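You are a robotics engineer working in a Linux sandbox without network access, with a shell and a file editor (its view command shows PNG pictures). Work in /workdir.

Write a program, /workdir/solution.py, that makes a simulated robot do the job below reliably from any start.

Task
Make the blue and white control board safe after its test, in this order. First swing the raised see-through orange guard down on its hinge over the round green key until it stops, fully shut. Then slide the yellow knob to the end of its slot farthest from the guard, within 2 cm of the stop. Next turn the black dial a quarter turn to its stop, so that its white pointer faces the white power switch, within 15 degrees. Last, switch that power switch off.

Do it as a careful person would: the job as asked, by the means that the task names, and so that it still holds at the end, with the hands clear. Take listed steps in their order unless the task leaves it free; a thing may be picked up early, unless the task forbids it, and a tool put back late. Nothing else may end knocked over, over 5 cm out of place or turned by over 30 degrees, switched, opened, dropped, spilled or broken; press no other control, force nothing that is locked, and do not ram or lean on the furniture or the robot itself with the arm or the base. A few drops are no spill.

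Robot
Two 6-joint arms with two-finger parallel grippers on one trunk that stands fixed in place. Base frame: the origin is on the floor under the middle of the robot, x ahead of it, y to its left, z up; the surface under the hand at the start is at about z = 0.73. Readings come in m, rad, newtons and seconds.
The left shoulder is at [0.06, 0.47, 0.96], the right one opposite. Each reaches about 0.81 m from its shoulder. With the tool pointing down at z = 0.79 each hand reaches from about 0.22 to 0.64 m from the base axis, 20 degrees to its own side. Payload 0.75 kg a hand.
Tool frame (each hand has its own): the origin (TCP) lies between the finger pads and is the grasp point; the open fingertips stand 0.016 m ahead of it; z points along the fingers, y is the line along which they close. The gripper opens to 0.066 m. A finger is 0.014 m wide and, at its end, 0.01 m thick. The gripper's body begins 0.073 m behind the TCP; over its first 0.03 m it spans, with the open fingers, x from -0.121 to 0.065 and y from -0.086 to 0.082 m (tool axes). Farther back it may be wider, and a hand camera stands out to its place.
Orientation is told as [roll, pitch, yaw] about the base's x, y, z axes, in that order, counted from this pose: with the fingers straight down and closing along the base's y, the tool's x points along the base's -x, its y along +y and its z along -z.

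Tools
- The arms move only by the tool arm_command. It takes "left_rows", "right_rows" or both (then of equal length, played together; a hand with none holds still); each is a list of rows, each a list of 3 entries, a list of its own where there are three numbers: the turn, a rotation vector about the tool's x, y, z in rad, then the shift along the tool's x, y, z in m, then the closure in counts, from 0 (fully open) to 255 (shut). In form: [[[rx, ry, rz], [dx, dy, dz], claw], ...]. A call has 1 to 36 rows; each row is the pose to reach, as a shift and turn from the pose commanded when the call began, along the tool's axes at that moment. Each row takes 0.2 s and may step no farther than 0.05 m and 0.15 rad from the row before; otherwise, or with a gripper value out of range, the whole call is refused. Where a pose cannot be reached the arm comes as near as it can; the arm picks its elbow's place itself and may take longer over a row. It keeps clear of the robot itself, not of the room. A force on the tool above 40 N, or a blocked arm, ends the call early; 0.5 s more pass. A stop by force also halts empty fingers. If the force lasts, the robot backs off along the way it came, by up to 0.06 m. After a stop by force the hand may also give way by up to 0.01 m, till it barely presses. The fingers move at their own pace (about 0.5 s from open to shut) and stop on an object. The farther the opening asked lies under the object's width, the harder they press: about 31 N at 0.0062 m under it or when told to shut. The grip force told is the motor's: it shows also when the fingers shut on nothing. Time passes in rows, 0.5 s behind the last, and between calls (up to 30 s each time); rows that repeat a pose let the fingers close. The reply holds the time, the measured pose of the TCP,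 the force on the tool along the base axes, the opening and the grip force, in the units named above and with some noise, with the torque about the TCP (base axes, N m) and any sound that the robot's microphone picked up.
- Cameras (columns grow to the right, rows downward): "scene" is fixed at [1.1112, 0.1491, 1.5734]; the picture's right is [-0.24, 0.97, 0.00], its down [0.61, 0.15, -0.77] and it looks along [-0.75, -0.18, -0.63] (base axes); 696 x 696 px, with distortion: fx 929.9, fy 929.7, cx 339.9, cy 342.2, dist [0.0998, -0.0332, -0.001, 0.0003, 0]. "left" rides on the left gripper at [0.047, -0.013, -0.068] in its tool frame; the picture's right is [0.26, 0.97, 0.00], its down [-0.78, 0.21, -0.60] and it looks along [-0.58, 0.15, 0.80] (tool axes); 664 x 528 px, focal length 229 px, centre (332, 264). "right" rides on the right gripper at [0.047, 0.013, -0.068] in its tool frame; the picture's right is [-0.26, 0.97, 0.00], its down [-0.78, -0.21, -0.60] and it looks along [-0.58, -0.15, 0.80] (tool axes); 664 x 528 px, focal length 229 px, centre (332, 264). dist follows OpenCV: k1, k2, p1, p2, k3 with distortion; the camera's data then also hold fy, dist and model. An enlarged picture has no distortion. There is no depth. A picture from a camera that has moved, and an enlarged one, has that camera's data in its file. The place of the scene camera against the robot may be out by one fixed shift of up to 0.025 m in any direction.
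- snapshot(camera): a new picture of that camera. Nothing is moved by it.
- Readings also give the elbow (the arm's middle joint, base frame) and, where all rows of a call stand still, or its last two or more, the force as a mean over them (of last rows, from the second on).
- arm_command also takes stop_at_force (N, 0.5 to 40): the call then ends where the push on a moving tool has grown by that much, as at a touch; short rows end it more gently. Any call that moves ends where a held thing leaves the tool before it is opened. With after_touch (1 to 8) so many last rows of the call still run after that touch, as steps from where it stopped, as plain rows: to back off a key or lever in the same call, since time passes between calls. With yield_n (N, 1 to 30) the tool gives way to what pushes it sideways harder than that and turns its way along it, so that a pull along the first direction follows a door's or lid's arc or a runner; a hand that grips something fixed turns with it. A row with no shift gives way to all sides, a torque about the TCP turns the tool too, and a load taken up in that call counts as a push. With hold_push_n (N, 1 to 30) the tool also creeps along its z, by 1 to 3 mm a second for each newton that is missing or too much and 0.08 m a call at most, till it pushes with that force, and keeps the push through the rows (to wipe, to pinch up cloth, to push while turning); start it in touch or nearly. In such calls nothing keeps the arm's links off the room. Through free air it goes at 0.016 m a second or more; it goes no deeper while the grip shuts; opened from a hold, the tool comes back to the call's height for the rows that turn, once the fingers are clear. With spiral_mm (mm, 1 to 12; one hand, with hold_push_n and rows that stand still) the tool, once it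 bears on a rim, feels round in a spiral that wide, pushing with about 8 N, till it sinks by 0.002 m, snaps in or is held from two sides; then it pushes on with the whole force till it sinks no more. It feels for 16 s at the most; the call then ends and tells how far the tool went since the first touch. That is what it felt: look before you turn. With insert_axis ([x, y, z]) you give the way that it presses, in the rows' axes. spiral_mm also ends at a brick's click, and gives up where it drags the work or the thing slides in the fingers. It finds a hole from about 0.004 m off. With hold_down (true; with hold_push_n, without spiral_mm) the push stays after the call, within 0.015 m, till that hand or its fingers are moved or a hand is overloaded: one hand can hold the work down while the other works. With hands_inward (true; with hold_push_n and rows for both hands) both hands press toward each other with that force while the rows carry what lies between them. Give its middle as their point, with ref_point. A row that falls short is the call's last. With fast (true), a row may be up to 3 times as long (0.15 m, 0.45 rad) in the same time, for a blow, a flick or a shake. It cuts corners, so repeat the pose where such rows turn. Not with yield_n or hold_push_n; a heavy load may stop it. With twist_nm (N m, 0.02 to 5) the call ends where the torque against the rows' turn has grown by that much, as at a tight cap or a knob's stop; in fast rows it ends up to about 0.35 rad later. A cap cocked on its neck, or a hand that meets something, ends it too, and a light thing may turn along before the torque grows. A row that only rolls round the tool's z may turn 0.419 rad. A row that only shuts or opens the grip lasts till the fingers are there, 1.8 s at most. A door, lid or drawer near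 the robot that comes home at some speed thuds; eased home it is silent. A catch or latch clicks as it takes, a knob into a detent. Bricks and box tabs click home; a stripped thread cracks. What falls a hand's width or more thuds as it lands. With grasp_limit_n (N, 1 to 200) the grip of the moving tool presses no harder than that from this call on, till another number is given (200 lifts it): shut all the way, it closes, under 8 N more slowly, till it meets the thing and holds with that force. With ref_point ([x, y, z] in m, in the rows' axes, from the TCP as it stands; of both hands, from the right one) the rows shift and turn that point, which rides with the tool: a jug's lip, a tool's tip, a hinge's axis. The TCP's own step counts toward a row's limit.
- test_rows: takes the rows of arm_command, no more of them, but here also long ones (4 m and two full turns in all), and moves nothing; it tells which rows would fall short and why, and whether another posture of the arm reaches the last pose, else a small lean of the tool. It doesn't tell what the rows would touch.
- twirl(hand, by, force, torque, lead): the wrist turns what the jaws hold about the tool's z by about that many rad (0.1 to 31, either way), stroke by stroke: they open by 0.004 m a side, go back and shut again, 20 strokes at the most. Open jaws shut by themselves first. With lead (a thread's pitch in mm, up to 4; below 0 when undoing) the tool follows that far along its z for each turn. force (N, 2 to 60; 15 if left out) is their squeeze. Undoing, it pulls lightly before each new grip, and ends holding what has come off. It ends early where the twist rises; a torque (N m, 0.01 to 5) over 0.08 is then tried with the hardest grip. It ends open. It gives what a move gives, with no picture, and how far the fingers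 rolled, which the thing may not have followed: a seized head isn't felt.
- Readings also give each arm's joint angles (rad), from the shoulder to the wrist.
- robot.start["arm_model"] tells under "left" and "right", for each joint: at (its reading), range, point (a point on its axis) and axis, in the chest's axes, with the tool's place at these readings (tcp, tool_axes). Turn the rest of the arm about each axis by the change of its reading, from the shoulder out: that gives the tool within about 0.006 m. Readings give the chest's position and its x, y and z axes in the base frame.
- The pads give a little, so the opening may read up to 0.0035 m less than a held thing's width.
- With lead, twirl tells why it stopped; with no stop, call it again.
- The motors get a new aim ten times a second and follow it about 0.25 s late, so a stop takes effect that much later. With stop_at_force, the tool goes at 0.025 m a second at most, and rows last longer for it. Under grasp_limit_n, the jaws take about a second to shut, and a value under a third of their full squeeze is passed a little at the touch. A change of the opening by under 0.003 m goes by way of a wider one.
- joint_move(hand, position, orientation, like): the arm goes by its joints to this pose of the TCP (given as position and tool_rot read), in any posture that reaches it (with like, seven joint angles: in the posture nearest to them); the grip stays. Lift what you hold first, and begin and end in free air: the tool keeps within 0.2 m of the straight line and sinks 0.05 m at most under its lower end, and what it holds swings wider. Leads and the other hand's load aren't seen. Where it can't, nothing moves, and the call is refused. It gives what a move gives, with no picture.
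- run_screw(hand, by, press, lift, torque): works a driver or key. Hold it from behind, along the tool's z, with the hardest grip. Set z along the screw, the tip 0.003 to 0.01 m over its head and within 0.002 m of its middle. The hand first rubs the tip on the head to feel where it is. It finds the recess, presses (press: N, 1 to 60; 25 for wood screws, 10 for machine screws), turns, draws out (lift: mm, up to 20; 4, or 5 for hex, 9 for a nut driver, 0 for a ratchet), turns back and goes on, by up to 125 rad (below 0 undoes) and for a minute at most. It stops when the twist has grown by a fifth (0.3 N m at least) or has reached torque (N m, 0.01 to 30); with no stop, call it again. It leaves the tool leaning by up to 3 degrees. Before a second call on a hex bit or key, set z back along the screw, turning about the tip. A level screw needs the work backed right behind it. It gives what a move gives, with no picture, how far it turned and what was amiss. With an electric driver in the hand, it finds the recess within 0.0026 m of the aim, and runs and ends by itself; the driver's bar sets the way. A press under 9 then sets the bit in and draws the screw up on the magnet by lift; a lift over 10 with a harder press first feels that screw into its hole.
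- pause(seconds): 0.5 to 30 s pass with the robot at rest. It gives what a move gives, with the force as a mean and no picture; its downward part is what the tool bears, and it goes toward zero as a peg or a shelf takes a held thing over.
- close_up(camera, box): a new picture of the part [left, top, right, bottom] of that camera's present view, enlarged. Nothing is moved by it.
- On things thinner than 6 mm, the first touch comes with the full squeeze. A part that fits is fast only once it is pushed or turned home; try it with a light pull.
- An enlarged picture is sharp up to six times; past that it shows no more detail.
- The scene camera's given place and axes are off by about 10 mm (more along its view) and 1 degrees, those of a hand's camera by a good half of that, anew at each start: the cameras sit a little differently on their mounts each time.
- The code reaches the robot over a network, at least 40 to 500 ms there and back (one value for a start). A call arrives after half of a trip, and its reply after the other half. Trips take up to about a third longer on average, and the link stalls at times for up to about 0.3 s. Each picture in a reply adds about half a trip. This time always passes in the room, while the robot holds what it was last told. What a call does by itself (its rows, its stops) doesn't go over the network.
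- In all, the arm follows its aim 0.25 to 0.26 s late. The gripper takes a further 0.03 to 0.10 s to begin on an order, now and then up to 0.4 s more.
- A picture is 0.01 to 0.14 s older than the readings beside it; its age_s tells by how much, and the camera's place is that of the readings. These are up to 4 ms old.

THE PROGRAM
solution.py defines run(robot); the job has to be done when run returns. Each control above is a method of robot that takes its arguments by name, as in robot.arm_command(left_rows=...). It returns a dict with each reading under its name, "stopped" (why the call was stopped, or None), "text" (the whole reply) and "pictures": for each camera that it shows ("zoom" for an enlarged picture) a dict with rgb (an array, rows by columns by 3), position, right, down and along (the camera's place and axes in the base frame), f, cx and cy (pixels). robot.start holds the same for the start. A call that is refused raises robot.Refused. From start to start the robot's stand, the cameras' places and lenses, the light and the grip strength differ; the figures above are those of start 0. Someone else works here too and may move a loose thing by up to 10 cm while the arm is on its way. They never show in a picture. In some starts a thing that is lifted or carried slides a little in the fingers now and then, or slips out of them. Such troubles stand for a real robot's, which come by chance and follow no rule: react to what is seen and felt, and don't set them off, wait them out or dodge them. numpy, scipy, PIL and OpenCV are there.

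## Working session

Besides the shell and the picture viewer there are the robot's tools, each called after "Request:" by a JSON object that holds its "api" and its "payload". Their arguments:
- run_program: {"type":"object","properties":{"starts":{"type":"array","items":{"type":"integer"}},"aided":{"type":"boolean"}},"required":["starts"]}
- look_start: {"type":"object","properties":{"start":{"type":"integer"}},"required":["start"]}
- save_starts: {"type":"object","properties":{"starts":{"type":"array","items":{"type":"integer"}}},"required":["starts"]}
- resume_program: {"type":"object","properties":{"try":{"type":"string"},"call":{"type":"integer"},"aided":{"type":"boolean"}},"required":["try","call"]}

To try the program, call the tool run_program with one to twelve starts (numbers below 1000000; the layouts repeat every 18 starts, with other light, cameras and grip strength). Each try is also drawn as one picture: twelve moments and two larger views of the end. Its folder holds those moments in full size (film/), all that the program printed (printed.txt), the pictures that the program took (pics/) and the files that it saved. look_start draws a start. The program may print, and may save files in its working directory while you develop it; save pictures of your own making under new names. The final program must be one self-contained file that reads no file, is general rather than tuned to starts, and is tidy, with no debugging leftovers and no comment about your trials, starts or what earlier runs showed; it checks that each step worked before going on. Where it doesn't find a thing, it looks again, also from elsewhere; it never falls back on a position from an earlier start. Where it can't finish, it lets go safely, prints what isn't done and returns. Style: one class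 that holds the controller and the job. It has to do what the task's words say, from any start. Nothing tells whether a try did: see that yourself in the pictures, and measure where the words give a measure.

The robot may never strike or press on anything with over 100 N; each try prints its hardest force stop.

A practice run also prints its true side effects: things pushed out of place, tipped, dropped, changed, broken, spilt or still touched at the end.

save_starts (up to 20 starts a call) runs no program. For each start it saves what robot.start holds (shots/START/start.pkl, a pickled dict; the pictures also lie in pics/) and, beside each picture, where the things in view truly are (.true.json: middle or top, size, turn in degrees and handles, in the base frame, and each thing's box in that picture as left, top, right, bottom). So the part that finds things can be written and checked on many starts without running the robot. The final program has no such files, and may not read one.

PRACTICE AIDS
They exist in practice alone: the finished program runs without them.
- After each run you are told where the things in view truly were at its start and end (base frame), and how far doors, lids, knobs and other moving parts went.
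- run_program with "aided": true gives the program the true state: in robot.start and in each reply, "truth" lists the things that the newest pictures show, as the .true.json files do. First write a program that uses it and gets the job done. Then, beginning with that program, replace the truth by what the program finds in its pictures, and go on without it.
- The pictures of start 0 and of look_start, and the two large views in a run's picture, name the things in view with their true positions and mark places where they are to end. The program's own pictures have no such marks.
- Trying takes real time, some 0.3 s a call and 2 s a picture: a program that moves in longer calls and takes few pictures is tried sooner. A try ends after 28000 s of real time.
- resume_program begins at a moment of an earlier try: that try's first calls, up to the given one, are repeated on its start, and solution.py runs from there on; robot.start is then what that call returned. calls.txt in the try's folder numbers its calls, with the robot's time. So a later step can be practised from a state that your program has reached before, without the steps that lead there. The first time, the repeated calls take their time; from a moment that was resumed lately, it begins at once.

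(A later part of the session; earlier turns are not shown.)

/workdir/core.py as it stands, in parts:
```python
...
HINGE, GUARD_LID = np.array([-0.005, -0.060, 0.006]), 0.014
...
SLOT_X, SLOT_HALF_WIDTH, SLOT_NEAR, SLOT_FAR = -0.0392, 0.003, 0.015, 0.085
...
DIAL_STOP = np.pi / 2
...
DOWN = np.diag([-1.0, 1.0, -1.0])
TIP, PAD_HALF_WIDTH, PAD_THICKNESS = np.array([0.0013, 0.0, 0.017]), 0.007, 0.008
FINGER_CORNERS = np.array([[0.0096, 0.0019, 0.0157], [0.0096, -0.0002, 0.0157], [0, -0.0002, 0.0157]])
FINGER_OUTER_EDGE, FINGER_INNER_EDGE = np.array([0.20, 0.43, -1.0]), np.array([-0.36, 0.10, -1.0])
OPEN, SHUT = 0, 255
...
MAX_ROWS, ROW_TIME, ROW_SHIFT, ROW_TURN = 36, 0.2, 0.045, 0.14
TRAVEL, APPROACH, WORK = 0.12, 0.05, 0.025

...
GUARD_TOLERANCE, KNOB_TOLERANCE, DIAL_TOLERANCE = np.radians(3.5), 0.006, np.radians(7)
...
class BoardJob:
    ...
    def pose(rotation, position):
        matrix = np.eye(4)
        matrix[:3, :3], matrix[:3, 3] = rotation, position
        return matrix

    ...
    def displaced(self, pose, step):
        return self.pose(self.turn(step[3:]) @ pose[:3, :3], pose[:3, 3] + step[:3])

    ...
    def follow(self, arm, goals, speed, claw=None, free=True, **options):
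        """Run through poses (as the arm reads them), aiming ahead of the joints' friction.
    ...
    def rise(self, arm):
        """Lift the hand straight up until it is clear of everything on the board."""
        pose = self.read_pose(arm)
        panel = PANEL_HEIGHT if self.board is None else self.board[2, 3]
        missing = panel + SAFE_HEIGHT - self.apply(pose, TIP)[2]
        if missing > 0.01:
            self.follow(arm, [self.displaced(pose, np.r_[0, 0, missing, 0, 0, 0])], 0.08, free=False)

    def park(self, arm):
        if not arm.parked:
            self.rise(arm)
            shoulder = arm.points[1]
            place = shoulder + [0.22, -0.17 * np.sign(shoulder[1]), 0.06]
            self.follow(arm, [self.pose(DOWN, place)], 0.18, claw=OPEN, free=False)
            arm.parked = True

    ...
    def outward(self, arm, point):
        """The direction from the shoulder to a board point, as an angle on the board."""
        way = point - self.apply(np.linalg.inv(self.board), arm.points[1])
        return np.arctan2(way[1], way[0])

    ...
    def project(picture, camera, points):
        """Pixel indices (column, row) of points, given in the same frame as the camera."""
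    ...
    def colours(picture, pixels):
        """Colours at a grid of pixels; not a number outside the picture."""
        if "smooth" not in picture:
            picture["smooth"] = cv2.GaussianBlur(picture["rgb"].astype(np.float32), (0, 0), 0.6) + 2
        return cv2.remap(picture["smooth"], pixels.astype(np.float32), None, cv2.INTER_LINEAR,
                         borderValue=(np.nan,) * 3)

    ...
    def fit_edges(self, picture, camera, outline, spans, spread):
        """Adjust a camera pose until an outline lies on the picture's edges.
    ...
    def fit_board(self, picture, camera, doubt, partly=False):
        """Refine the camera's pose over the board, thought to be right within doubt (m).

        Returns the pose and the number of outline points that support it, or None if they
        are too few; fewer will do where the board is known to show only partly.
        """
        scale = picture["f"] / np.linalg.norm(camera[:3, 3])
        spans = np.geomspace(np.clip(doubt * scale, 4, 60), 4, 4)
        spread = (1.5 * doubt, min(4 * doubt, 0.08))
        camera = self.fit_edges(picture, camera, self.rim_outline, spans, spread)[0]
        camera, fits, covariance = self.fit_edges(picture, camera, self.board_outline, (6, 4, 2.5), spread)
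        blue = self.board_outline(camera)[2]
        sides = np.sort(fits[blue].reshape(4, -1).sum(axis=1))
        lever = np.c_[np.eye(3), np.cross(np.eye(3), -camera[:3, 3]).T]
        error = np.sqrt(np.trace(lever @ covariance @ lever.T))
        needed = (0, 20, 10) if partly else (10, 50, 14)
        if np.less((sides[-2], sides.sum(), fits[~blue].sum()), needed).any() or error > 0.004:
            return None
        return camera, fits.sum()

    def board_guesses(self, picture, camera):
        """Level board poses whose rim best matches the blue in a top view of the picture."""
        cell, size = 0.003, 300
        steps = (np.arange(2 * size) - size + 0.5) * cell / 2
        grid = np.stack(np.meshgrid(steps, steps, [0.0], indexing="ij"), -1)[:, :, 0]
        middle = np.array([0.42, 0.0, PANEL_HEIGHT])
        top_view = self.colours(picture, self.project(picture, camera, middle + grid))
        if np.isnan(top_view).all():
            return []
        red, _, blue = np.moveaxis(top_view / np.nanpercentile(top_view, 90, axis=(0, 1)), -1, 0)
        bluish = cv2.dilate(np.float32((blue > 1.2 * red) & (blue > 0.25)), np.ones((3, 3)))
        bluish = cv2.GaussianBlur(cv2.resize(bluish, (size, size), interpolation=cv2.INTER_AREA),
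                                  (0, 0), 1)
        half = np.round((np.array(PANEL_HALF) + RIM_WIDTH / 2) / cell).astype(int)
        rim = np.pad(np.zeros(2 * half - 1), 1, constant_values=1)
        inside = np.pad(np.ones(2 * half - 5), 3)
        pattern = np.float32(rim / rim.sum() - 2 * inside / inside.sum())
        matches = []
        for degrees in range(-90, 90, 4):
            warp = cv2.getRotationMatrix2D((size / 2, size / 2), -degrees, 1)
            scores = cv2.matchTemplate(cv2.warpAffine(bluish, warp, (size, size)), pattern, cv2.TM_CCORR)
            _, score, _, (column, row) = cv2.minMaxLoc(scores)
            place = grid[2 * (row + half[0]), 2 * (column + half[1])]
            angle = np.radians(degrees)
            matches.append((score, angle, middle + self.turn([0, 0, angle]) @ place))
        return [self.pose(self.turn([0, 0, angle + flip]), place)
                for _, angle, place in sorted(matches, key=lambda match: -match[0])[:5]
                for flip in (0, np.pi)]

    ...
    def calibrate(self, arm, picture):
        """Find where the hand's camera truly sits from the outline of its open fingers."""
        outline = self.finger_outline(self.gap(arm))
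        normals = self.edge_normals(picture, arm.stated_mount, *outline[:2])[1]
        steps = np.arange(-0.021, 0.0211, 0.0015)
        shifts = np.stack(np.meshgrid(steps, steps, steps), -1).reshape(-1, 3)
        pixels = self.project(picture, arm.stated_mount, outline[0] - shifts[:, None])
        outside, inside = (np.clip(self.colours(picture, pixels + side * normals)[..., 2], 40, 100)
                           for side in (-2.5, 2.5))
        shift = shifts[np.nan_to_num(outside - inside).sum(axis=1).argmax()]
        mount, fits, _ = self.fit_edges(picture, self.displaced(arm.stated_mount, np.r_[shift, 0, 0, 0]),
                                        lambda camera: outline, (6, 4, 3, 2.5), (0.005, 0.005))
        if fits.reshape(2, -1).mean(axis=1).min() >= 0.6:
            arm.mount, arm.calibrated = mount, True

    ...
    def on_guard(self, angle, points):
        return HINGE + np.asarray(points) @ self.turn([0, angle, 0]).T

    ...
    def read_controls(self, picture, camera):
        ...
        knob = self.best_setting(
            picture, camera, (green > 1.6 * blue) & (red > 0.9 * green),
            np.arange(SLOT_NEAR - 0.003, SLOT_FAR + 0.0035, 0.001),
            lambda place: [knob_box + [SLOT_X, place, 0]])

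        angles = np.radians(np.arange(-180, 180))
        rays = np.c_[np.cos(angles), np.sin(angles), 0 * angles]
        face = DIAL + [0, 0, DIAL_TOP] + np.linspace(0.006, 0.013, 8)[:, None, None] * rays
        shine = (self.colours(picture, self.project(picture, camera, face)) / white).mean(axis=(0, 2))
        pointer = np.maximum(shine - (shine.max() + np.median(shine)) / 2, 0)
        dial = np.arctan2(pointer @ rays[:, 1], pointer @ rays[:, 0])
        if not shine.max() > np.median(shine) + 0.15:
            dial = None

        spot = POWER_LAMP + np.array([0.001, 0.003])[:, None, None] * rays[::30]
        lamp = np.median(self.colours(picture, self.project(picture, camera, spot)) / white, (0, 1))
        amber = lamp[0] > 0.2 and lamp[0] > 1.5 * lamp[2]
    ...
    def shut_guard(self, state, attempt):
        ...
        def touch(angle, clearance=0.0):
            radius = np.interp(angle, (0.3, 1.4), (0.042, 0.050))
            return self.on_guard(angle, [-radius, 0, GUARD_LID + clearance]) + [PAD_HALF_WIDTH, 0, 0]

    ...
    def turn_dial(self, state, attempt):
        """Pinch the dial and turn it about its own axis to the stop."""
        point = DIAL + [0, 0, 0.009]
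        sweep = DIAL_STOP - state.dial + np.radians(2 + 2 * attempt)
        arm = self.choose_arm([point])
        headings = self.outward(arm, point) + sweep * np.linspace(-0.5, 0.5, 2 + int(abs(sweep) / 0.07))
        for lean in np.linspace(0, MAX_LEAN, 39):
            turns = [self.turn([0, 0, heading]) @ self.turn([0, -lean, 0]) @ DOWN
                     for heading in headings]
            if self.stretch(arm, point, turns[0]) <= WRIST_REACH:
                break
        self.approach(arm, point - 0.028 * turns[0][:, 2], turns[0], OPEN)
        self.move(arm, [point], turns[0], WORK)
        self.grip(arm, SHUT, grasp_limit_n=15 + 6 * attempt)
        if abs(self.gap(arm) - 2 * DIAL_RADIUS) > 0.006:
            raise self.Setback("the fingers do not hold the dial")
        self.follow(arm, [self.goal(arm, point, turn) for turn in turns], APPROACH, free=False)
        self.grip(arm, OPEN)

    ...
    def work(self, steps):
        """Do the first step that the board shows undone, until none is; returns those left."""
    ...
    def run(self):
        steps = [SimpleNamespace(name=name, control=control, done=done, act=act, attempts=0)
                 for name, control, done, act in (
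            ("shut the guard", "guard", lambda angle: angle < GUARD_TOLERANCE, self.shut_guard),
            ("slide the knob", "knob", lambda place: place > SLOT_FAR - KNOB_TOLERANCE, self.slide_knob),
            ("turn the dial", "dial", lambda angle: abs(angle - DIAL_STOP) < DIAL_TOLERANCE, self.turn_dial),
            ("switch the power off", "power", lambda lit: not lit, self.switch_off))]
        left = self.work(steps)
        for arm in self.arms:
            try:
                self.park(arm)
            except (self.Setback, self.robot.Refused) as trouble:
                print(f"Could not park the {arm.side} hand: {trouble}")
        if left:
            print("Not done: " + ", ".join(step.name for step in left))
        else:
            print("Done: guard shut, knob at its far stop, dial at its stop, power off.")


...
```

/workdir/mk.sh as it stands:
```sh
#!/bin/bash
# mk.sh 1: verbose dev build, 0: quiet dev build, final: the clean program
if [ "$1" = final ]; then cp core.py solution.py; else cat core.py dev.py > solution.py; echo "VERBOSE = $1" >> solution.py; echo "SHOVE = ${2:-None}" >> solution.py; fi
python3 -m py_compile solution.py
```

```bash
cd /workdir && python3 - <<'EOF'
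s = open('core.py').read()
def rep(a, b):
    global s
    assert s.count(a) == 1, a
    s = s.replace(a, b)
rep('''FINGER_CORNERS = np.array([[0.0096, 0.0019, 0.0157], [0.0096, -0.0002, 0.0157], [0, -0.0002, 0.0157]])''',
    '''FINGER_CORNERS = np.array([[0.0096, 0.0019, 0.0157], [0.0096, -0.0002, 0.0157],
                           [0.0, -0.0002, 0.0157]])''')
rep('''            self.follow(arm, [self.displaced(pose, np.r_[0, 0, missing, 0, 0, 0])], 0.08, free=False)''',
    '''            lifted = self.displaced(pose, np.r_[0, 0, missing, 0, 0, 0])
            self.follow(arm, [lifted], LIFT, free=False)''')
rep("TRAVEL, APPROACH, WORK = 0.12, 0.05, 0.025", "RETIRE, TRAVEL, LIFT, APPROACH, WORK = 0.18, 0.12, 0.08, 0.05, 0.025  # speeds, m/s")
rep("[self.pose(DOWN, place)], 0.18, claw", "[self.pose(DOWN, place)], RETIRE, claw")
rep('''self.fit_edges(picture, camera, self.board_outline, (6, 4, 2.5), spread)''',
    '''self.fit_edges(picture, camera, self.board_outline,
                                                  (6, 4, 2.5), spread)''')
rep('''            scores = cv2.matchTemplate(cv2.warpAffine(bluish, warp, (size, size)), pattern, cv2.TM_CCORR)
''', '''            turned = cv2.warpAffine(bluish, warp, (size, size))
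            scores = cv2.matchTemplate(turned, pattern, cv2.TM_CCORR)
''')
rep('''        mount, fits, _ = self.fit_edges(picture, self.displaced(arm.stated_mount, np.r_[shift, 0, 0, 0]),
                                        lambda camera: outline, (6, 4, 3, 2.5), (0.005, 0.005))
''', '''        rough = self.displaced(arm.stated_mount, np.r_[shift, 0, 0, 0])
        mount, fits, _ = self.fit_edges(picture, rough, lambda _camera: outline,
                                        (6, 4, 3, 2.5), (0.005, 0.005))
''')
rep('''        shine = (self.colours(picture, self.project(picture, camera, face)) / white).mean(axis=(0, 2))''',
    '''        shine = (self.colours(picture, self.project(picture, camera, face)) / white).mean((0, 2))''')
rep('''            return self.on_guard(angle, [-radius, 0, GUARD_LID + clearance]) + [PAD_HALF_WIDTH, 0, 0]''',
    '''            contact = self.on_guard(angle, [-radius, 0, GUARD_LID + clearance])
            return contact + [PAD_HALF_WIDTH, 0, 0]''')
rep('''        headings = self.outward(arm, point) + sweep * np.linspace(-0.5, 0.5, 2 + int(abs(sweep) / 0.07))''',
    '''        shares = np.linspace(-0.5, 0.5, 2 + int(abs(sweep) / 0.07))
        headings = self.outward(arm, point) + sweep * shares''')
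a = s.index("        steps = [SimpleNamespace(name=name, control=control"); b = s.index("        left = self.work(steps)")
s = s[:a] + '''        def step(name, act, control, done):
            return SimpleNamespace(name=name, act=act, control=control, done=done, attempts=0)

        steps = [
            step("shut the guard", self.shut_guard, "guard",
                 lambda angle: angle < GUARD_TOLERANCE),
            step("slide the knob", self.slide_knob, "knob",
                 lambda place: place > SLOT_FAR - KNOB_TOLERANCE),
            step("turn the dial", self.turn_dial, "dial",
                 lambda angle: abs(angle - DIAL_STOP) < DIAL_TOLERANCE),
            step("switch the power off", self.switch_off, "power", lambda lit: not lit)]
''' + s[b:]
open('core.py', 'w').write(s)
EOF
awk 'length > 100 {print FNR": "$0}' core.py; sed -n 596,750p core.py; ./mk.sh final; cmp core.py solution.py && echo same
```

```text
        size = wide["rgb"].shape[1::-1]
        box = np.clip([pixels.min(axis=0), pixels.max(axis=0)], 0, size).astype(int).ravel()
        picture = self.robot.close_up(camera=arm.side, box=box.tolist())["pictures"]["zoom"]
        fit = self.fit_board(picture, camera, 0.004)
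        if not fit:
            raise self.BoardLost("the board does not show in the enlarged picture")
        return self.read_controls(picture, fit[0])

    # ------------------------------------------------------------------ the job

    def approach(self, arm, point, rotation, claw):
        """Bring the fingertips down to a point, checking against the board on the way."""
        above = point + rotation[:, 2] * (SAFE_HEIGHT - point[2]) / rotation[2, 2]
        self.rise(arm)
        for _ in range(3):
            self.move(arm, [above], rotation, TRAVEL, claw=OPEN)
            if self.look(arm) < 0.012 and np.linalg.norm(self.tip(arm) - above) < 0.008:
                break
        else:
            raise self.Setback("the hand does not settle above the board")
        self.move(arm, [point], rotation, APPROACH)
        if self.look(arm, close=True) > 0.008:
            raise self.Setback("the board has moved")
        if claw != OPEN:
            self.grip(arm, claw)
        for _ in range(4):
            if np.linalg.norm(self.tip(arm) - point) < 0.002:
                break
            self.move(arm, [point], rotation, WORK)
        if np.linalg.norm(self.tip(arm) - point) > 0.005:
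            raise self.Setback("the hand does not come to rest where it should")

    def shut_guard(self, state, attempt):
        """Push the lid round its hinge with the shut fingertips, and ease it home."""
        def touch(angle, clearance=0.0):
            radius = np.interp(angle, (0.3, 1.4), (0.042, 0.050))
            contact = self.on_guard(angle, [-radius, 0, GUARD_LID + clearance])
            return contact + [PAD_HALF_WIDTH, 0, 0]

        angles = np.r_[np.arange(state.guard, 0.3, -0.09), np.arange(0.3, 0.16, -0.03),
                       np.arange(0.16, -0.14 - 0.04 * attempt, -0.006)]
        arc = [touch(angle) for angle in angles if angle < state.guard + 0.1]
        start = touch(max(state.guard, 0.2), 0.016)
        arm = self.choose_arm([start] + arc)
        rotation = self.rotation_for(arm, [start] + arc)
        overhang = 0.016 * max(rotation[0, 2], 0)
        self.approach(arm, start + [overhang, 0, 0], rotation, SHUT)
        self.move(arm, arc, rotation, WORK, free=False)

    def slide_knob(self, state, attempt):
        """Push the knob along its slot with the side of the shut fingers."""
        height, behind = 0.009, KNOB_HALF[1] + PAD_THICKNESS
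        start = np.array([SLOT_X, state.knob - behind - 0.009, height])
        end = np.array([SLOT_X, SLOT_FAR - behind + 0.002 + 0.003 * attempt, height])
        arm = self.choose_arm([start, end])
        rotation = self.rotation_for(arm, [start, end])
        overhang = np.array([0, (KNOB_TOP - height) * min(rotation[1, 2], 0), 0])
        self.approach(arm, start + overhang + [0, 0, 0.026], rotation, SHUT)
        self.move(arm, [start + overhang], rotation, WORK)
        self.move(arm, [end + overhang], rotation, WORK, free=False)
        self.move(arm, [self.tip(arm) + [0, -0.008, 0.004]], rotation, WORK, free=False)

    def turn_dial(self, state, attempt):
        """Pinch the dial and turn it about its own axis to the stop."""
        point = DIAL + [0, 0, 0.009]
        sweep = DIAL_STOP - state.dial + np.radians(2 + 2 * attempt)
        arm = self.choose_arm([point])
        shares = np.linspace(-0.5, 0.5, 2 + int(abs(sweep) / 0.07))
        headings = self.outward(arm, point) + sweep * shares
        for lean in np.linspace(0, MAX_LEAN, 39):
            turns = [self.turn([0, 0, heading]) @ self.turn([0, -lean, 0]) @ DOWN
                     for heading in headings]
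            if self.stretch(arm, point, turns[0]) <= WRIST_REACH:
                break
        self.approach(arm, point - 0.028 * turns[0][:, 2], turns[0], OPEN)
        self.move(arm, [point], turns[0], WORK)
        self.grip(arm, SHUT, grasp_limit_n=15 + 6 * attempt)
        if abs(self.gap(arm) - 2 * DIAL_RADIUS) > 0.006:
            raise self.Setback("the fingers do not hold the dial")
        self.follow(arm, [self.goal(arm, point, turn) for turn in turns], APPROACH, free=False)
        self.grip(arm, OPEN)

    def switch_off(self, _state, attempt):
        """Press the rocker's raised end, marked O, with the shut fingertips."""
        arm = self.choose_arm([ROCKER_OFF_END])
        rotation = self.rotation_for(arm, [ROCKER_OFF_END])
        self.approach(arm, ROCKER_OFF_END + [0, 0, 0.024], rotation, SHUT)
        pressed = ROCKER_OFF_END - [0, 0, 0.008 + 0.004 * attempt]
        self.move(arm, [pressed], rotation, WORK, free=False)

    def let_go(self):
        """Release whatever a hand holds and lift it clear."""
        for arm in self.arms:
            try:
                if arm.claw == SHUT and self.gap(arm) > 0.005:
                    self.grip(arm, OPEN)
                self.rise(arm)
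            except (self.Setback, self.robot.Refused) as trouble:
                print(f"Could not lift the {arm.side} hand: {trouble}")

    def work(self, steps):
        """Do the first step that the board shows undone, until none is; returns those left."""
        left, setbacks = steps, 0
        while setbacks < MAX_SETBACKS:
            try:
                if self.board is None:
                    self.find_board()
                state = self.survey()
                left = [step for step in steps if getattr(state, step.control) is None
                        or not step.done(getattr(state, step.control))]
                if not left or left[0].attempts >= MAX_ATTEMPTS:
                    break
                step = left[0]
                if getattr(state, step.control) is None:
                    raise self.Setback(f"the {step.control} cannot be read from here")
                self.viewpoint += step.attempts > 0
                step.act(state, step.attempts)
                step.attempts += 1
            except (self.Setback, self.robot.Refused) as trouble:
                print(f"Starting over from a new look: {trouble}")
                setbacks += 1
                self.viewpoint += 1
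                self.let_go()
                if isinstance(trouble, self.BoardLost):
                    self.board = None
        return left

    def run(self):
        def step(name, act, control, done):
            return SimpleNamespace(name=name, act=act, control=control, done=done, attempts=0)

        steps = [
            step("shut the guard", self.shut_guard, "guard",
                 lambda angle: angle < GUARD_TOLERANCE),
            step("slide the knob", self.slide_knob, "knob",
                 lambda place: place > SLOT_FAR - KNOB_TOLERANCE),
            step("turn the dial", self.turn_dial, "dial",
                 lambda angle: abs(angle - DIAL_STOP) < DIAL_TOLERANCE),
            step("switch the power off", self.switch_off, "power", lambda lit: not lit)]
        left = self.work(steps)
        for arm in self.arms:
            try:
                self.park(arm)
            except (self.Setback, self.robot.Refused) as trouble:
                print(f"Could not park the {arm.side} hand: {trouble}")
        if left:
            print("Not done: " + ", ".join(step.name for step in left))
        else:
            print("Done: guard shut, knob at its far stop, dial at its stop, power off.")


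def run(robot):
    BoardJob(robot).run()
same
```

Request:
{"api": "run_program", "payload": {"starts": [1008,2019,3012,4015,5008,6019,7011,8012,9005,10016,11010,12021]}}

```text
start 1008: the program ran to its end; ended at 103 s after 59 calls; force stops 0; side effects: none; picture: runs/017_start1008/film.png
truly, at the start (base frame, m): test key guard middle [0.469, -0.131, 0.8], turned to 105.0 degrees (shut 0.0, open 105.0); trial board slider middle [0.42, -0.056, 0.779], slid to 0.07 (shut 0.0, open 0.07); trial board dial middle [0.489, -0.063, 0.78], turned to 90.0 degrees (shut 0.0, open 180.0); trial board power switch middle [0.495, 0.004, 0.774], turned to 9.0 degrees (shut -9.0, open 9.0); test key middle [0.428, -0.131, 0.775], slid to -0.0 (shut 0.0, open 0.003); trial board middle [0.459, -0.071, 0.753], turned -90.0 degrees
truly, at the end (base frame, m): test key guard middle [0.427, -0.133, 0.784], turned to -0.0 degrees (shut 0.0, open 105.0); trial board slider middle [0.421, 0.013, 0.779], slid to 0.0 (shut 0.0, open 0.07); trial board dial middle [0.489, -0.065, 0.78], turned to 0.0 degrees (shut 0.0, open 180.0); trial board power switch middle [0.496, 0.002, 0.774], turned to -9.0 degrees (shut -9.0, open 9.0); test key middle [0.428, -0.133, 0.775], slid to -0.0 (shut 0.0, open 0.003); trial board middle [0.459, -0.073, 0.753], turned -90.0 degrees
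truly, parts that move: test key guard turns from 0 (shut) to 105 (open) degrees: 105 at the start, -0 to 105 on the way, -0 at the end; trial board slider slides from 0 (shut) to 70 (open) mm: 70 at the start, -0 to 70 on the way, 0 at the end; trial board dial turns from 0 (shut) to 180 (open) degrees: 90 at the start, -0 to 90 on the way, 0 at the end; trial board power switch turns from -9 (shut) to 9 (open) degrees: 9 at the start, -9 to 9 on the way, -9 at the end; test key slides from 0 (shut) to 3 (open) mm: -0 at the start, -0 to -0 on the way, -0 at the end
Done: guard shut, knob at its far stop, dial at its stop, power off.

start 2019: the program ran to its end; ended at 101 s after 59 calls; force stops 0; side effects: none; picture: runs/017_start2019/film.png
truly, at the start (base frame, m): test key guard middle [0.469, -0.131, 0.8], turned to 105.0 degrees (shut 0.0, open 105.0); trial board slider middle [0.42, -0.056, 0.779], slid to 0.07 (shut 0.0, open 0.07); trial board dial middle [0.489, -0.063, 0.78], turned to 90.0 degrees (shut 0.0, open 180.0); trial board power switch middle [0.495, 0.004, 0.774], turned to 9.0 degrees (shut -9.0, open 9.0); trial board middle [0.459, -0.071, 0.753], turned -90.0 degrees; test key middle [0.428, -0.131, 0.775], slid to -0.0 (shut 0.0, open 0.003)
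truly, at the end (base frame, m): test key guard middle [0.427, -0.132, 0.784], turned to -0.0 degrees (shut 0.0, open 105.0); trial board slider middle [0.423, 0.014, 0.779], slid to 0.0 (shut 0.0, open 0.07); trial board dial middle [0.491, -0.065, 0.78], turned to 0.0 degrees (shut 0.0, open 180.0); trial board power switch middle [0.498, 0.002, 0.774], turned to -9.0 degrees (shut -9.0, open 9.0); test key middle [0.428, -0.132, 0.775], slid to -0.0 (shut 0.0, open 0.003); trial board middle [0.461, -0.072, 0.753], turned -91.0 degrees
truly, parts that move: test key guard turns from 0 (shut) to 105 (open) degrees: 105 at the start, -0 to 105 on the way, -0 at the end; trial board slider slides from 0 (shut) to 70 (open) mm: 70 at the start, -0 to 70 on the way, 0 at the end; trial board dial turns from 0 (shut) to 180 (open) degrees: 90 at the start, -0 to 90 on the way, 0 at the end; trial board power switch turns from -9 (shut) to 9 (open) degrees: 9 at the start, -9 to 9 on the way, -9 at the end; test key slides from 0 (shut) to 3 (open) mm: -0 at the start, -0 to -0 on the way, -0 at the end
Done: guard shut, knob at its far stop, dial at its stop, power off.

start 3012: the program ran to its end; ended at 110 s after 61 calls; force stops 0; side effects: none; picture: runs/017_start3012/film.png
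truly, at the start (base frame, m): test key guard middle [0.469, -0.131, 0.8], turned to 105.0 degrees (shut 0.0, open 105.0); trial board slider middle [0.42, -0.056, 0.779], slid to 0.07 (shut 0.0, open 0.07); trial board dial middle [0.489, -0.063, 0.78], turned to 90.0 degrees (shut 0.0, open 180.0); trial board power switch middle [0.495, 0.004, 0.774], turned to 9.0 degrees (shut -9.0, open 9.0); trial board middle [0.459, -0.071, 0.753], turned -90.0 degrees; test key middle [0.428, -0.131, 0.775], slid to -0.0 (shut 0.0, open 0.003)
truly, at the end (base frame, m): test key guard middle [0.426, -0.132, 0.784], turned to -0.0 degrees (shut 0.0, open 105.0); trial board slider middle [0.42, 0.013, 0.779], slid to 0.0 (shut 0.0, open 0.07); trial board dial middle [0.489, -0.065, 0.78], turned to 0.0 degrees (shut 0.0, open 180.0); trial board power switch middle [0.495, 0.002, 0.774], turned to -9.0 degrees (shut -9.0, open 9.0); test key middle [0.427, -0.132, 0.775], slid to -0.0 (shut 0.0, open 0.003); trial board middle [0.459, -0.073, 0.753], turned -90.0 degrees
truly, parts that move: test key guard turns from 0 (shut) to 105 (open) degrees: 105 at the start, -0 to 105 on the way, -0 at the end; trial board slider slides from 0 (shut) to 70 (open) mm: 70 at the start, -0 to 70 on the way, 0 at the end; trial board dial turns from 0 (shut) to 180 (open) degrees: 90 at the start, -0 to 90 on the way, 0 at the end; trial board power switch turns from -9 (shut) to 9 (open) degrees: 9 at the start, -9 to 9 on the way, -9 at the end; test key slides from 0 (shut) to 3 (open) mm: -0 at the start, -0 to -0 on the way, -0 at the end
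Done: guard shut, knob at its far stop, dial at its stop, power off.

start 4015: the program ran to its end; ended at 108 s after 63 calls; force stops 0; side effects: none; picture: runs/017_start4015/film.png
truly, at the start (base frame, m): test key guard middle [0.369, -0.081, 0.8], turned to 105.0 degrees (shut 0.0, open 105.0); trial board slider middle [0.32, -0.006, 0.779], slid to 0.07 (shut 0.0, open 0.07); trial board dial middle [0.389, -0.013, 0.78], turned to 90.0 degrees (shut 0.0, open 180.0); trial board power switch middle [0.395, 0.054, 0.774], turned to 9.0 degrees (shut -9.0, open 9.0); test key middle [0.328, -0.081, 0.775], slid to -0.0 (shut 0.0, open 0.003); trial board middle [0.359, -0.021, 0.753], turned -90.0 degrees
truly, at the end (base frame, m): test key guard middle [0.328, -0.082, 0.784], turned to -0.0 degrees (shut 0.0, open 105.0); trial board slider middle [0.319, 0.063, 0.779], slid to 0.0 (shut 0.0, open 0.07); trial board dial middle [0.389, -0.013, 0.78], turned to 0.0 degrees (shut 0.0, open 180.0); trial board power switch middle [0.394, 0.054, 0.774], turned to -9.0 degrees (shut -9.0, open 9.0); test key middle [0.329, -0.082, 0.775], slid to -0.0 (shut 0.0, open 0.003); trial board middle [0.359, -0.022, 0.753], turned -89.0 degrees
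truly, parts that move: test key guard turns from 0 (shut) to 105 (open) degrees: 105 at the start, -0 to 105 on the way, -0 at the end; trial board slider slides from 0 (shut) to 70 (open) mm: 70 at the start, -0 to 70 on the way, 0 at the end; trial board dial turns from 0 (shut) to 180 (open) degrees: 90 at the start, -0 to 90 on the way, 0 at the end; trial board power switch turns from -9 (shut) to 9 (open) degrees: 9 at the start, -9 to 9 on the way, -9 at the end; test key slides from 0 (shut) to 3 (open) mm: -0 at the start, -0 to -0 on the way, -0 at the end
Done: guard shut, knob at its far stop, dial at its stop, power off.

start 5008: the program ran to its end; ended at 134 s after 65 calls; force stops 0; side effects: none; picture: runs/017_start5008/film.png
truly, at the start (base frame, m): test key guard middle [0.369, -0.081, 0.8], turned to 105.0 degrees (shut 0.0, open 105.0); trial board slider middle [0.32, -0.006, 0.779], slid to 0.07 (shut 0.0, open 0.07); trial board dial middle [0.389, -0.013, 0.78], turned to 90.0 degrees (shut 0.0, open 180.0); trial board power switch middle [0.395, 0.054, 0.774], turned to 9.0 degrees (shut -9.0, open 9.0); test key middle [0.328, -0.081, 0.775], slid to -0.0 (shut 0.0, open 0.003); trial board middle [0.359, -0.021, 0.753], turned -90.0 degrees
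truly, at the end (base frame, m): test key guard middle [0.326, -0.083, 0.784], turned to -0.0 degrees (shut 0.0, open 105.0); trial board slider middle [0.319, 0.059, 0.779], slid to 0.0029 (shut 0.0, open 0.07); trial board dial middle [0.388, -0.015, 0.78], turned to 0.0 degrees (shut 0.0, open 180.0); trial board power switch middle [0.394, 0.052, 0.774], turned to -9.0 degrees (shut -9.0, open 9.0); test key middle [0.327, -0.083, 0.775], slid to -0.0 (shut 0.0, open 0.003); trial board middle [0.358, -0.023, 0.753], turned -90.0 degrees
truly, parts that move: test key guard turns from 0 (shut) to 105 (open) degrees: 105 at the start, -0 to 105 on the way, -0 at the end; trial board slider slides from 0 (shut) to 70 (open) mm: 70 at the start, 2.9 to 70 on the way, 2.9 at the end; trial board dial turns from 0 (shut) to 180 (open) degrees: 90 at the start, -0 to 90 on the way, 0 at the end; trial board power switch turns from -9 (shut) to 9 (open) degrees: 9 at the start, -9 to 9 on the way, -9 at the end; test key slides from 0 (shut) to 3 (open) mm: -0 at the start, -0 to -0 on the way, -0 at the end
Done: guard shut, knob at its far stop, dial at its stop, power off.

start 6019: the program ran to its end; ended at 112 s after 67 calls; force stops 0; side effects: none; picture: runs/017_start6019/film.png
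truly, at the start (base frame, m): test key guard middle [0.369, -0.081, 0.8], turned to 105.0 degrees (shut 0.0, open 105.0); trial board slider middle [0.32, -0.006, 0.779], slid to 0.07 (shut 0.0, open 0.07); trial board dial middle [0.389, -0.013, 0.78], turned to 90.0 degrees (shut 0.0, open 180.0); trial board power switch middle [0.395, 0.054, 0.774], turned to 9.0 degrees (shut -9.0, open 9.0); trial board middle [0.359, -0.021, 0.753], turned -90.0 degrees; test key middle [0.328, -0.081, 0.775], slid to -0.0 (shut 0.0, open 0.003)
truly, at the end (base frame, m): test key guard middle [0.326, -0.078, 0.784], turned to -0.0 degrees (shut 0.0, open 105.0); trial board slider middle [0.318, 0.067, 0.779], slid to 0.0 (shut 0.0, open 0.07); trial board dial middle [0.388, -0.009, 0.78], turned to 0.0 degrees (shut 0.0, open 180.0); trial board power switch middle [0.393, 0.058, 0.774], turned to -9.0 degrees (shut -9.0, open 9.0); test key middle [0.327, -0.078, 0.775], slid to -0.0 (shut 0.0, open 0.003); trial board middle [0.358, -0.018, 0.753], turned -90.0 degrees
truly, parts that move: test key guard turns from 0 (shut) to 105 (open) degrees: 105 at the start, -0 to 105 on the way, -0 at the end; trial board slider slides from 0 (shut) to 70 (open) mm: 70 at the start, -0 to 70 on the way, 0 at the end; trial board dial turns from 0 (shut) to 180 (open) degrees: 90 at the start, -0 to 90 on the way, 0 at the end; trial board power switch turns from -9 (shut) to 9 (open) degrees: 9 at the start, -9 to 9 on the way, -9 at the end; test key slides from 0 (shut) to 3 (open) mm: -0 at the start, -0 to -0 on the way, -0 at the end
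Done: guard shut, knob at its far stop, dial at its stop, power off.

start 7011: the program ran to its end; ended at 115 s after 60 calls; force stops 0; side effects: none; picture: runs/017_start7011/film.png
truly, at the start (base frame, m): test key guard middle [0.369, -0.081, 0.8], turned to 105.0 degrees (shut 0.0, open 105.0); trial board slider middle [0.32, -0.006, 0.779], slid to 0.07 (shut 0.0, open 0.07); trial board dial middle [0.389, -0.013, 0.78], turned to 90.0 degrees (shut 0.0, open 180.0); trial board power switch middle [0.395, 0.054, 0.774], turned to 9.0 degrees (shut -9.0, open 9.0); test key middle [0.328, -0.081, 0.775], slid to -0.0 (shut 0.0, open 0.003); trial board middle [0.359, -0.021, 0.753], turned -90.0 degrees
truly, at the end (base frame, m): test key guard middle [0.327, -0.081, 0.784], turned to -0.0 degrees (shut 0.0, open 105.0); trial board slider middle [0.32, 0.064, 0.779], slid to 0.0 (shut 0.0, open 0.07); trial board dial middle [0.389, -0.013, 0.78], turned to 0.0 degrees (shut 0.0, open 180.0); trial board power switch middle [0.395, 0.055, 0.774], turned to -9.0 degrees (shut -9.0, open 9.0); test key middle [0.328, -0.081, 0.775], slid to -0.0 (shut 0.0, open 0.003); trial board middle [0.359, -0.021, 0.753], turned -90.0 degrees
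truly, parts that move: test key guard turns from 0 (shut) to 105 (open) degrees: 105 at the start, -0 to 105 on the way, -0 at the end; trial board slider slides from 0 (shut) to 70 (open) mm: 70 at the start, -0 to 70 on the way, 0 at the end; trial board dial turns from 0 (shut) to 180 (open) degrees: 90 at the start, -0 to 90 on the way, 0 at the end; trial board power switch turns from -9 (shut) to 9 (open) degrees: 9 at the start, -9 to 9 on the way, -9 at the end; test key slides from 0 (shut) to 3 (open) mm: -0 at the start, -0 to -0 on the way, -0 at the end
Done: guard shut, knob at its far stop, dial at its stop, power off.

start 8012: the program ran to its end; ended at 127 s after 66 calls; force stops 0; side effects: none; picture: runs/017_start8012/film.png
truly, at the start (base frame, m): test key guard middle [0.419, -0.081, 0.8], turned to 105.0 degrees (shut 0.0, open 105.0); trial board slider middle [0.37, -0.006, 0.779], slid to 0.07 (shut 0.0, open 0.07); trial board dial middle [0.439, -0.013, 0.78], turned to 90.0 degrees (shut 0.0, open 180.0); trial board power switch middle [0.445, 0.054, 0.774], turned to 9.0 degrees (shut -9.0, open 9.0); test key middle [0.378, -0.081, 0.775], slid to -0.0 (shut 0.0, open 0.003); trial board middle [0.409, -0.021, 0.753], turned -90.0 degrees
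truly, at the end (base frame, m): test key guard middle [0.377, -0.081, 0.784], turned to -0.0 degrees (shut 0.0, open 105.0); trial board slider middle [0.37, 0.064, 0.779], slid to 0.0 (shut 0.0, open 0.07); trial board dial middle [0.439, -0.013, 0.78], turned to 0.0 degrees (shut 0.0, open 180.0); trial board power switch middle [0.445, 0.054, 0.774], turned to -9.0 degrees (shut -9.0, open 9.0); test key middle [0.378, -0.081, 0.775], slid to -0.0 (shut 0.0, open 0.003); trial board middle [0.409, -0.021, 0.753], turned -90.0 degrees
truly, parts that move: test key guard turns from 0 (shut) to 105 (open) degrees: 105 at the start, -0 to 105 on the way, -0 at the end; trial board slider slides from 0 (shut) to 70 (open) mm: 70 at the start, -0 to 70 on the way, 0 at the end; trial board dial turns from 0 (shut) to 180 (open) degrees: 90 at the start, -0 to 90 on the way, 0 at the end; trial board power switch turns from -9 (shut) to 9 (open) degrees: 9 at the start, -9 to 9 on the way, -9 at the end; test key slides from 0 (shut) to 3 (open) mm: -0 at the start, -0 to -0 on the way, -0 at the end
Done: guard shut, knob at its far stop, dial at its stop, power off.

start 9005: the program ran to its end; ended at 134 s after 58 calls; force stops 0; side effects: none; picture: runs/017_start9005/film.png
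truly, at the start (base frame, m): test key guard middle [0.419, -0.081, 0.8], turned to 105.0 degrees (shut 0.0, open 105.0); trial board slider middle [0.37, -0.006, 0.779], slid to 0.07 (shut 0.0, open 0.07); trial board dial middle [0.439, -0.013, 0.78], turned to 90.0 degrees (shut 0.0, open 180.0); trial board power switch middle [0.445, 0.054, 0.774], turned to 9.0 degrees (shut -9.0, open 9.0); test key middle [0.378, -0.081, 0.775], slid to -0.0 (shut 0.0, open 0.003); trial board middle [0.409, -0.021, 0.753], turned -90.0 degrees
truly, at the end (base frame, m): test key guard middle [0.376, -0.08, 0.784], turned to -0.0 degrees (shut 0.0, open 105.0); trial board slider middle [0.37, 0.065, 0.779], slid to 0.0 (shut 0.0, open 0.07); trial board dial middle [0.438, -0.013, 0.78], turned to 0.0 degrees (shut 0.0, open 180.0); trial board power switch middle [0.445, 0.055, 0.774], turned to -9.0 degrees (shut -9.0, open 9.0); test key middle [0.377, -0.08, 0.775], slid to -0.0 (shut 0.0, open 0.003); trial board middle [0.408, -0.02, 0.753], turned -90.0 degrees
truly, parts that move: test key guard turns from 0 (shut) to 105 (open) degrees: 105 at the start, -0 to 105 on the way, -0 at the end; trial board slider slides from 0 (shut) to 70 (open) mm: 70 at the start, -0 to 70 on the way, 0 at the end; trial board dial turns from 0 (shut) to 180 (open) degrees: 90 at the start, -0 to 90 on the way, 0 at the end; trial board power switch turns from -9 (shut) to 9 (open) degrees: 9 at the start, -9 to 9 on the way, -9 at the end; test key slides from 0 (shut) to 3 (open) mm: -0 at the start, -0 to -0 on the way, -0 at the end
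Done: guard shut, knob at its far stop, dial at its stop, power off.

start 10016: the program ran to its end; ended at 122 s after 71 calls; force stops 0; side effects: none; picture: runs/017_start10016/film.png
truly, at the start (base frame, m): test key guard middle [0.419, -0.081, 0.8], turned to 105.0 degrees (shut 0.0, open 105.0); trial board slider middle [0.37, -0.006, 0.779], slid to 0.07 (shut 0.0, open 0.07); trial board dial middle [0.439, -0.013, 0.78], turned to 90.0 degrees (shut 0.0, open 180.0); trial board power switch middle [0.445, 0.054, 0.774], turned to 9.0 degrees (shut -9.0, open 9.0); test key middle [0.378, -0.081, 0.775], slid to -0.0 (shut 0.0, open 0.003); trial board middle [0.409, -0.021, 0.753], turned -90.0 degrees
truly, at the end (base frame, m): test key guard middle [0.377, -0.082, 0.784], turned to -0.0 degrees (shut 0.0, open 105.0); trial board slider middle [0.371, 0.063, 0.779], slid to 0.0 (shut 0.0, open 0.07); trial board dial middle [0.439, -0.014, 0.78], turned to 0.0 degrees (shut 0.0, open 180.0); trial board power switch middle [0.446, 0.053, 0.774], turned to -9.0 degrees (shut -9.0, open 9.0); test key middle [0.378, -0.082, 0.775], slid to -0.0 (shut 0.0, open 0.003); trial board middle [0.409, -0.022, 0.753], turned -90.0 degrees
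truly, parts that move: test key guard turns from 0 (shut) to 105 (open) degrees: 105 at the start, -0 to 105 on the way, -0 at the end; trial board slider slides from 0 (shut) to 70 (open) mm: 70 at the start, -0 to 70 on the way, 0 at the end; trial board dial turns from 0 (shut) to 180 (open) degrees: 90 at the start, -0 to 90 on the way, 0 at the end; trial board power switch turns from -9 (shut) to 9 (open) degrees: 9 at the start, -9 to 9 on the way, -9 at the end; test key slides from 0 (shut) to 3 (open) mm: -0 at the start, -0 to -0 on the way, -0 at the end
Done: guard shut, knob at its far stop, dial at its stop, power off.

start 11010: the program ran to its end; ended at 123 s after 70 calls; force stops 0; side effects: none; picture: runs/017_start11010/film.png
truly, at the start (base frame, m): test key guard middle [0.419, -0.081, 0.8], turned to 105.0 degrees (shut 0.0, open 105.0); trial board slider middle [0.37, -0.006, 0.779], slid to 0.07 (shut 0.0, open 0.07); trial board dial middle [0.439, -0.013, 0.78], turned to 90.0 degrees (shut 0.0, open 180.0); trial board power switch middle [0.445, 0.054, 0.774], turned to 9.0 degrees (shut -9.0, open 9.0); test key middle [0.378, -0.081, 0.775], slid to -0.0 (shut 0.0, open 0.003); trial board middle [0.409, -0.021, 0.753], turned -90.0 degrees
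truly, at the end (base frame, m): test key guard middle [0.374, -0.086, 0.784], turned to -0.0 degrees (shut 0.0, open 105.0); trial board slider middle [0.362, 0.058, 0.779], slid to 0.0 (shut 0.0, open 0.07); trial board dial middle [0.434, -0.016, 0.78], turned to 0.0 degrees (shut 0.0, open 180.0); trial board power switch middle [0.437, 0.051, 0.774], turned to -9.0 degrees (shut -9.0, open 9.0); test key middle [0.375, -0.086, 0.775], slid to -0.0 (shut 0.0, open 0.003); trial board middle [0.404, -0.025, 0.753], turned -88.0 degrees
truly, parts that move: test key guard turns from 0 (shut) to 105 (open) degrees: 105 at the start, -0 to 105 on the way, -0 at the end; trial board slider slides from 0 (shut) to 70 (open) mm: 70 at the start, -0 to 70 on the way, 0 at the end; trial board dial turns from 0 (shut) to 180 (open) degrees: 90 at the start, -0 to 90 on the way, 0 at the end; trial board power switch turns from -9 (shut) to 9 (open) degrees: 9 at the start, -9 to 9 on the way, -9 at the end; test key slides from 0 (shut) to 3 (open) mm: -0 at the start, -0 to -0 on the way, -0 at the end
Done: guard shut, knob at its far stop, dial at its stop, power off.

start 12021: the program ran to its end; ended at 116 s after 61 calls; force stops 0; side effects: none; picture: runs/017_start12021/film.png
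truly, at the start (base frame, m): test key guard middle [0.419, -0.081, 0.8], turned to 105.0 degrees (shut 0.0, open 105.0); trial board slider middle [0.37, -0.006, 0.779], slid to 0.07 (shut 0.0, open 0.07); trial board dial middle [0.439, -0.013, 0.78], turned to 90.0 degrees (shut 0.0, open 180.0); trial board power switch middle [0.445, 0.054, 0.774], turned to 9.0 degrees (shut -9.0, open 9.0); test key middle [0.378, -0.081, 0.775], slid to -0.0 (shut 0.0, open 0.003); trial board middle [0.409, -0.021, 0.753], turned -90.0 degrees
truly, at the end (base frame, m): test key guard middle [0.378, -0.081, 0.784], turned to -0.0 degrees (shut 0.0, open 105.0); trial board slider middle [0.37, 0.064, 0.779], slid to 0.0 (shut 0.0, open 0.07); trial board dial middle [0.44, -0.012, 0.78], turned to 0.0 degrees (shut 0.0, open 180.0); trial board power switch middle [0.445, 0.055, 0.774], turned to -9.0 degrees (shut -9.0, open 9.0); test key middle [0.379, -0.081, 0.775], slid to -0.0 (shut 0.0, open 0.003); trial board middle [0.41, -0.02, 0.753], turned -90.0 degrees
truly, parts that move: test key guard turns from 0 (shut) to 105 (open) degrees: 105 at the start, -0 to 105 on the way, -0 at the end; trial board slider slides from 0 (shut) to 70 (open) mm: 70 at the start, -0 to 70 on the way, 0 at the end; trial board dial turns from 0 (shut) to 180 (open) degrees: 90 at the start, -0 to 90 on the way, 0 at the end; trial board power switch turns from -9 (shut) to 9 (open) degrees: 9 at the start, -9 to 9 on the way, -9 at the end; test key slides from 0 (shut) to 3 (open) mm: -0 at the start, -0 to -0 on the way, -0 at the end
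Done: guard shut, knob at its far stop, dial at its stop, power off.
```

```bash
cd /workdir && grep -l -i thud runs/017_*/calls.txt runs/017_*/printed.txt | wc -l; for d in runs/017_*; do echo -n "$(ls $d/pics/*zoom.png | wc -l) "; done; echo; python3 - <<'EOF'
import glob
from PIL import Image, ImageDraw
runs = sorted(glob.glob('runs/017_*'))
W, H = 200, 159
im = Image.new('RGB', (10 * W, 6 * H))
for i, r in enumerate(runs):
    for j, f in enumerate(sorted(glob.glob(r + '/pics/*zoom.png'))):
        t = Image.open(f).convert('RGB').resize((W, H), Image.LANCZOS)
        if j == 0: ImageDraw.Draw(t).text((2, 2), r[14:], fill=(255, 0, 255))
        im.paste(t, ((i % 2 * 5 + j) * W, i // 2 * H))
im.save('order.png')
EOF
cmp core.py solution.py && cmp solution.py runs/017_start1008/solution.py && echo "solution.py is the version tried"
```

```text
0
5 5 5 5 5 5 5 5 5 5 5 5 
solution.py is the version tried
```

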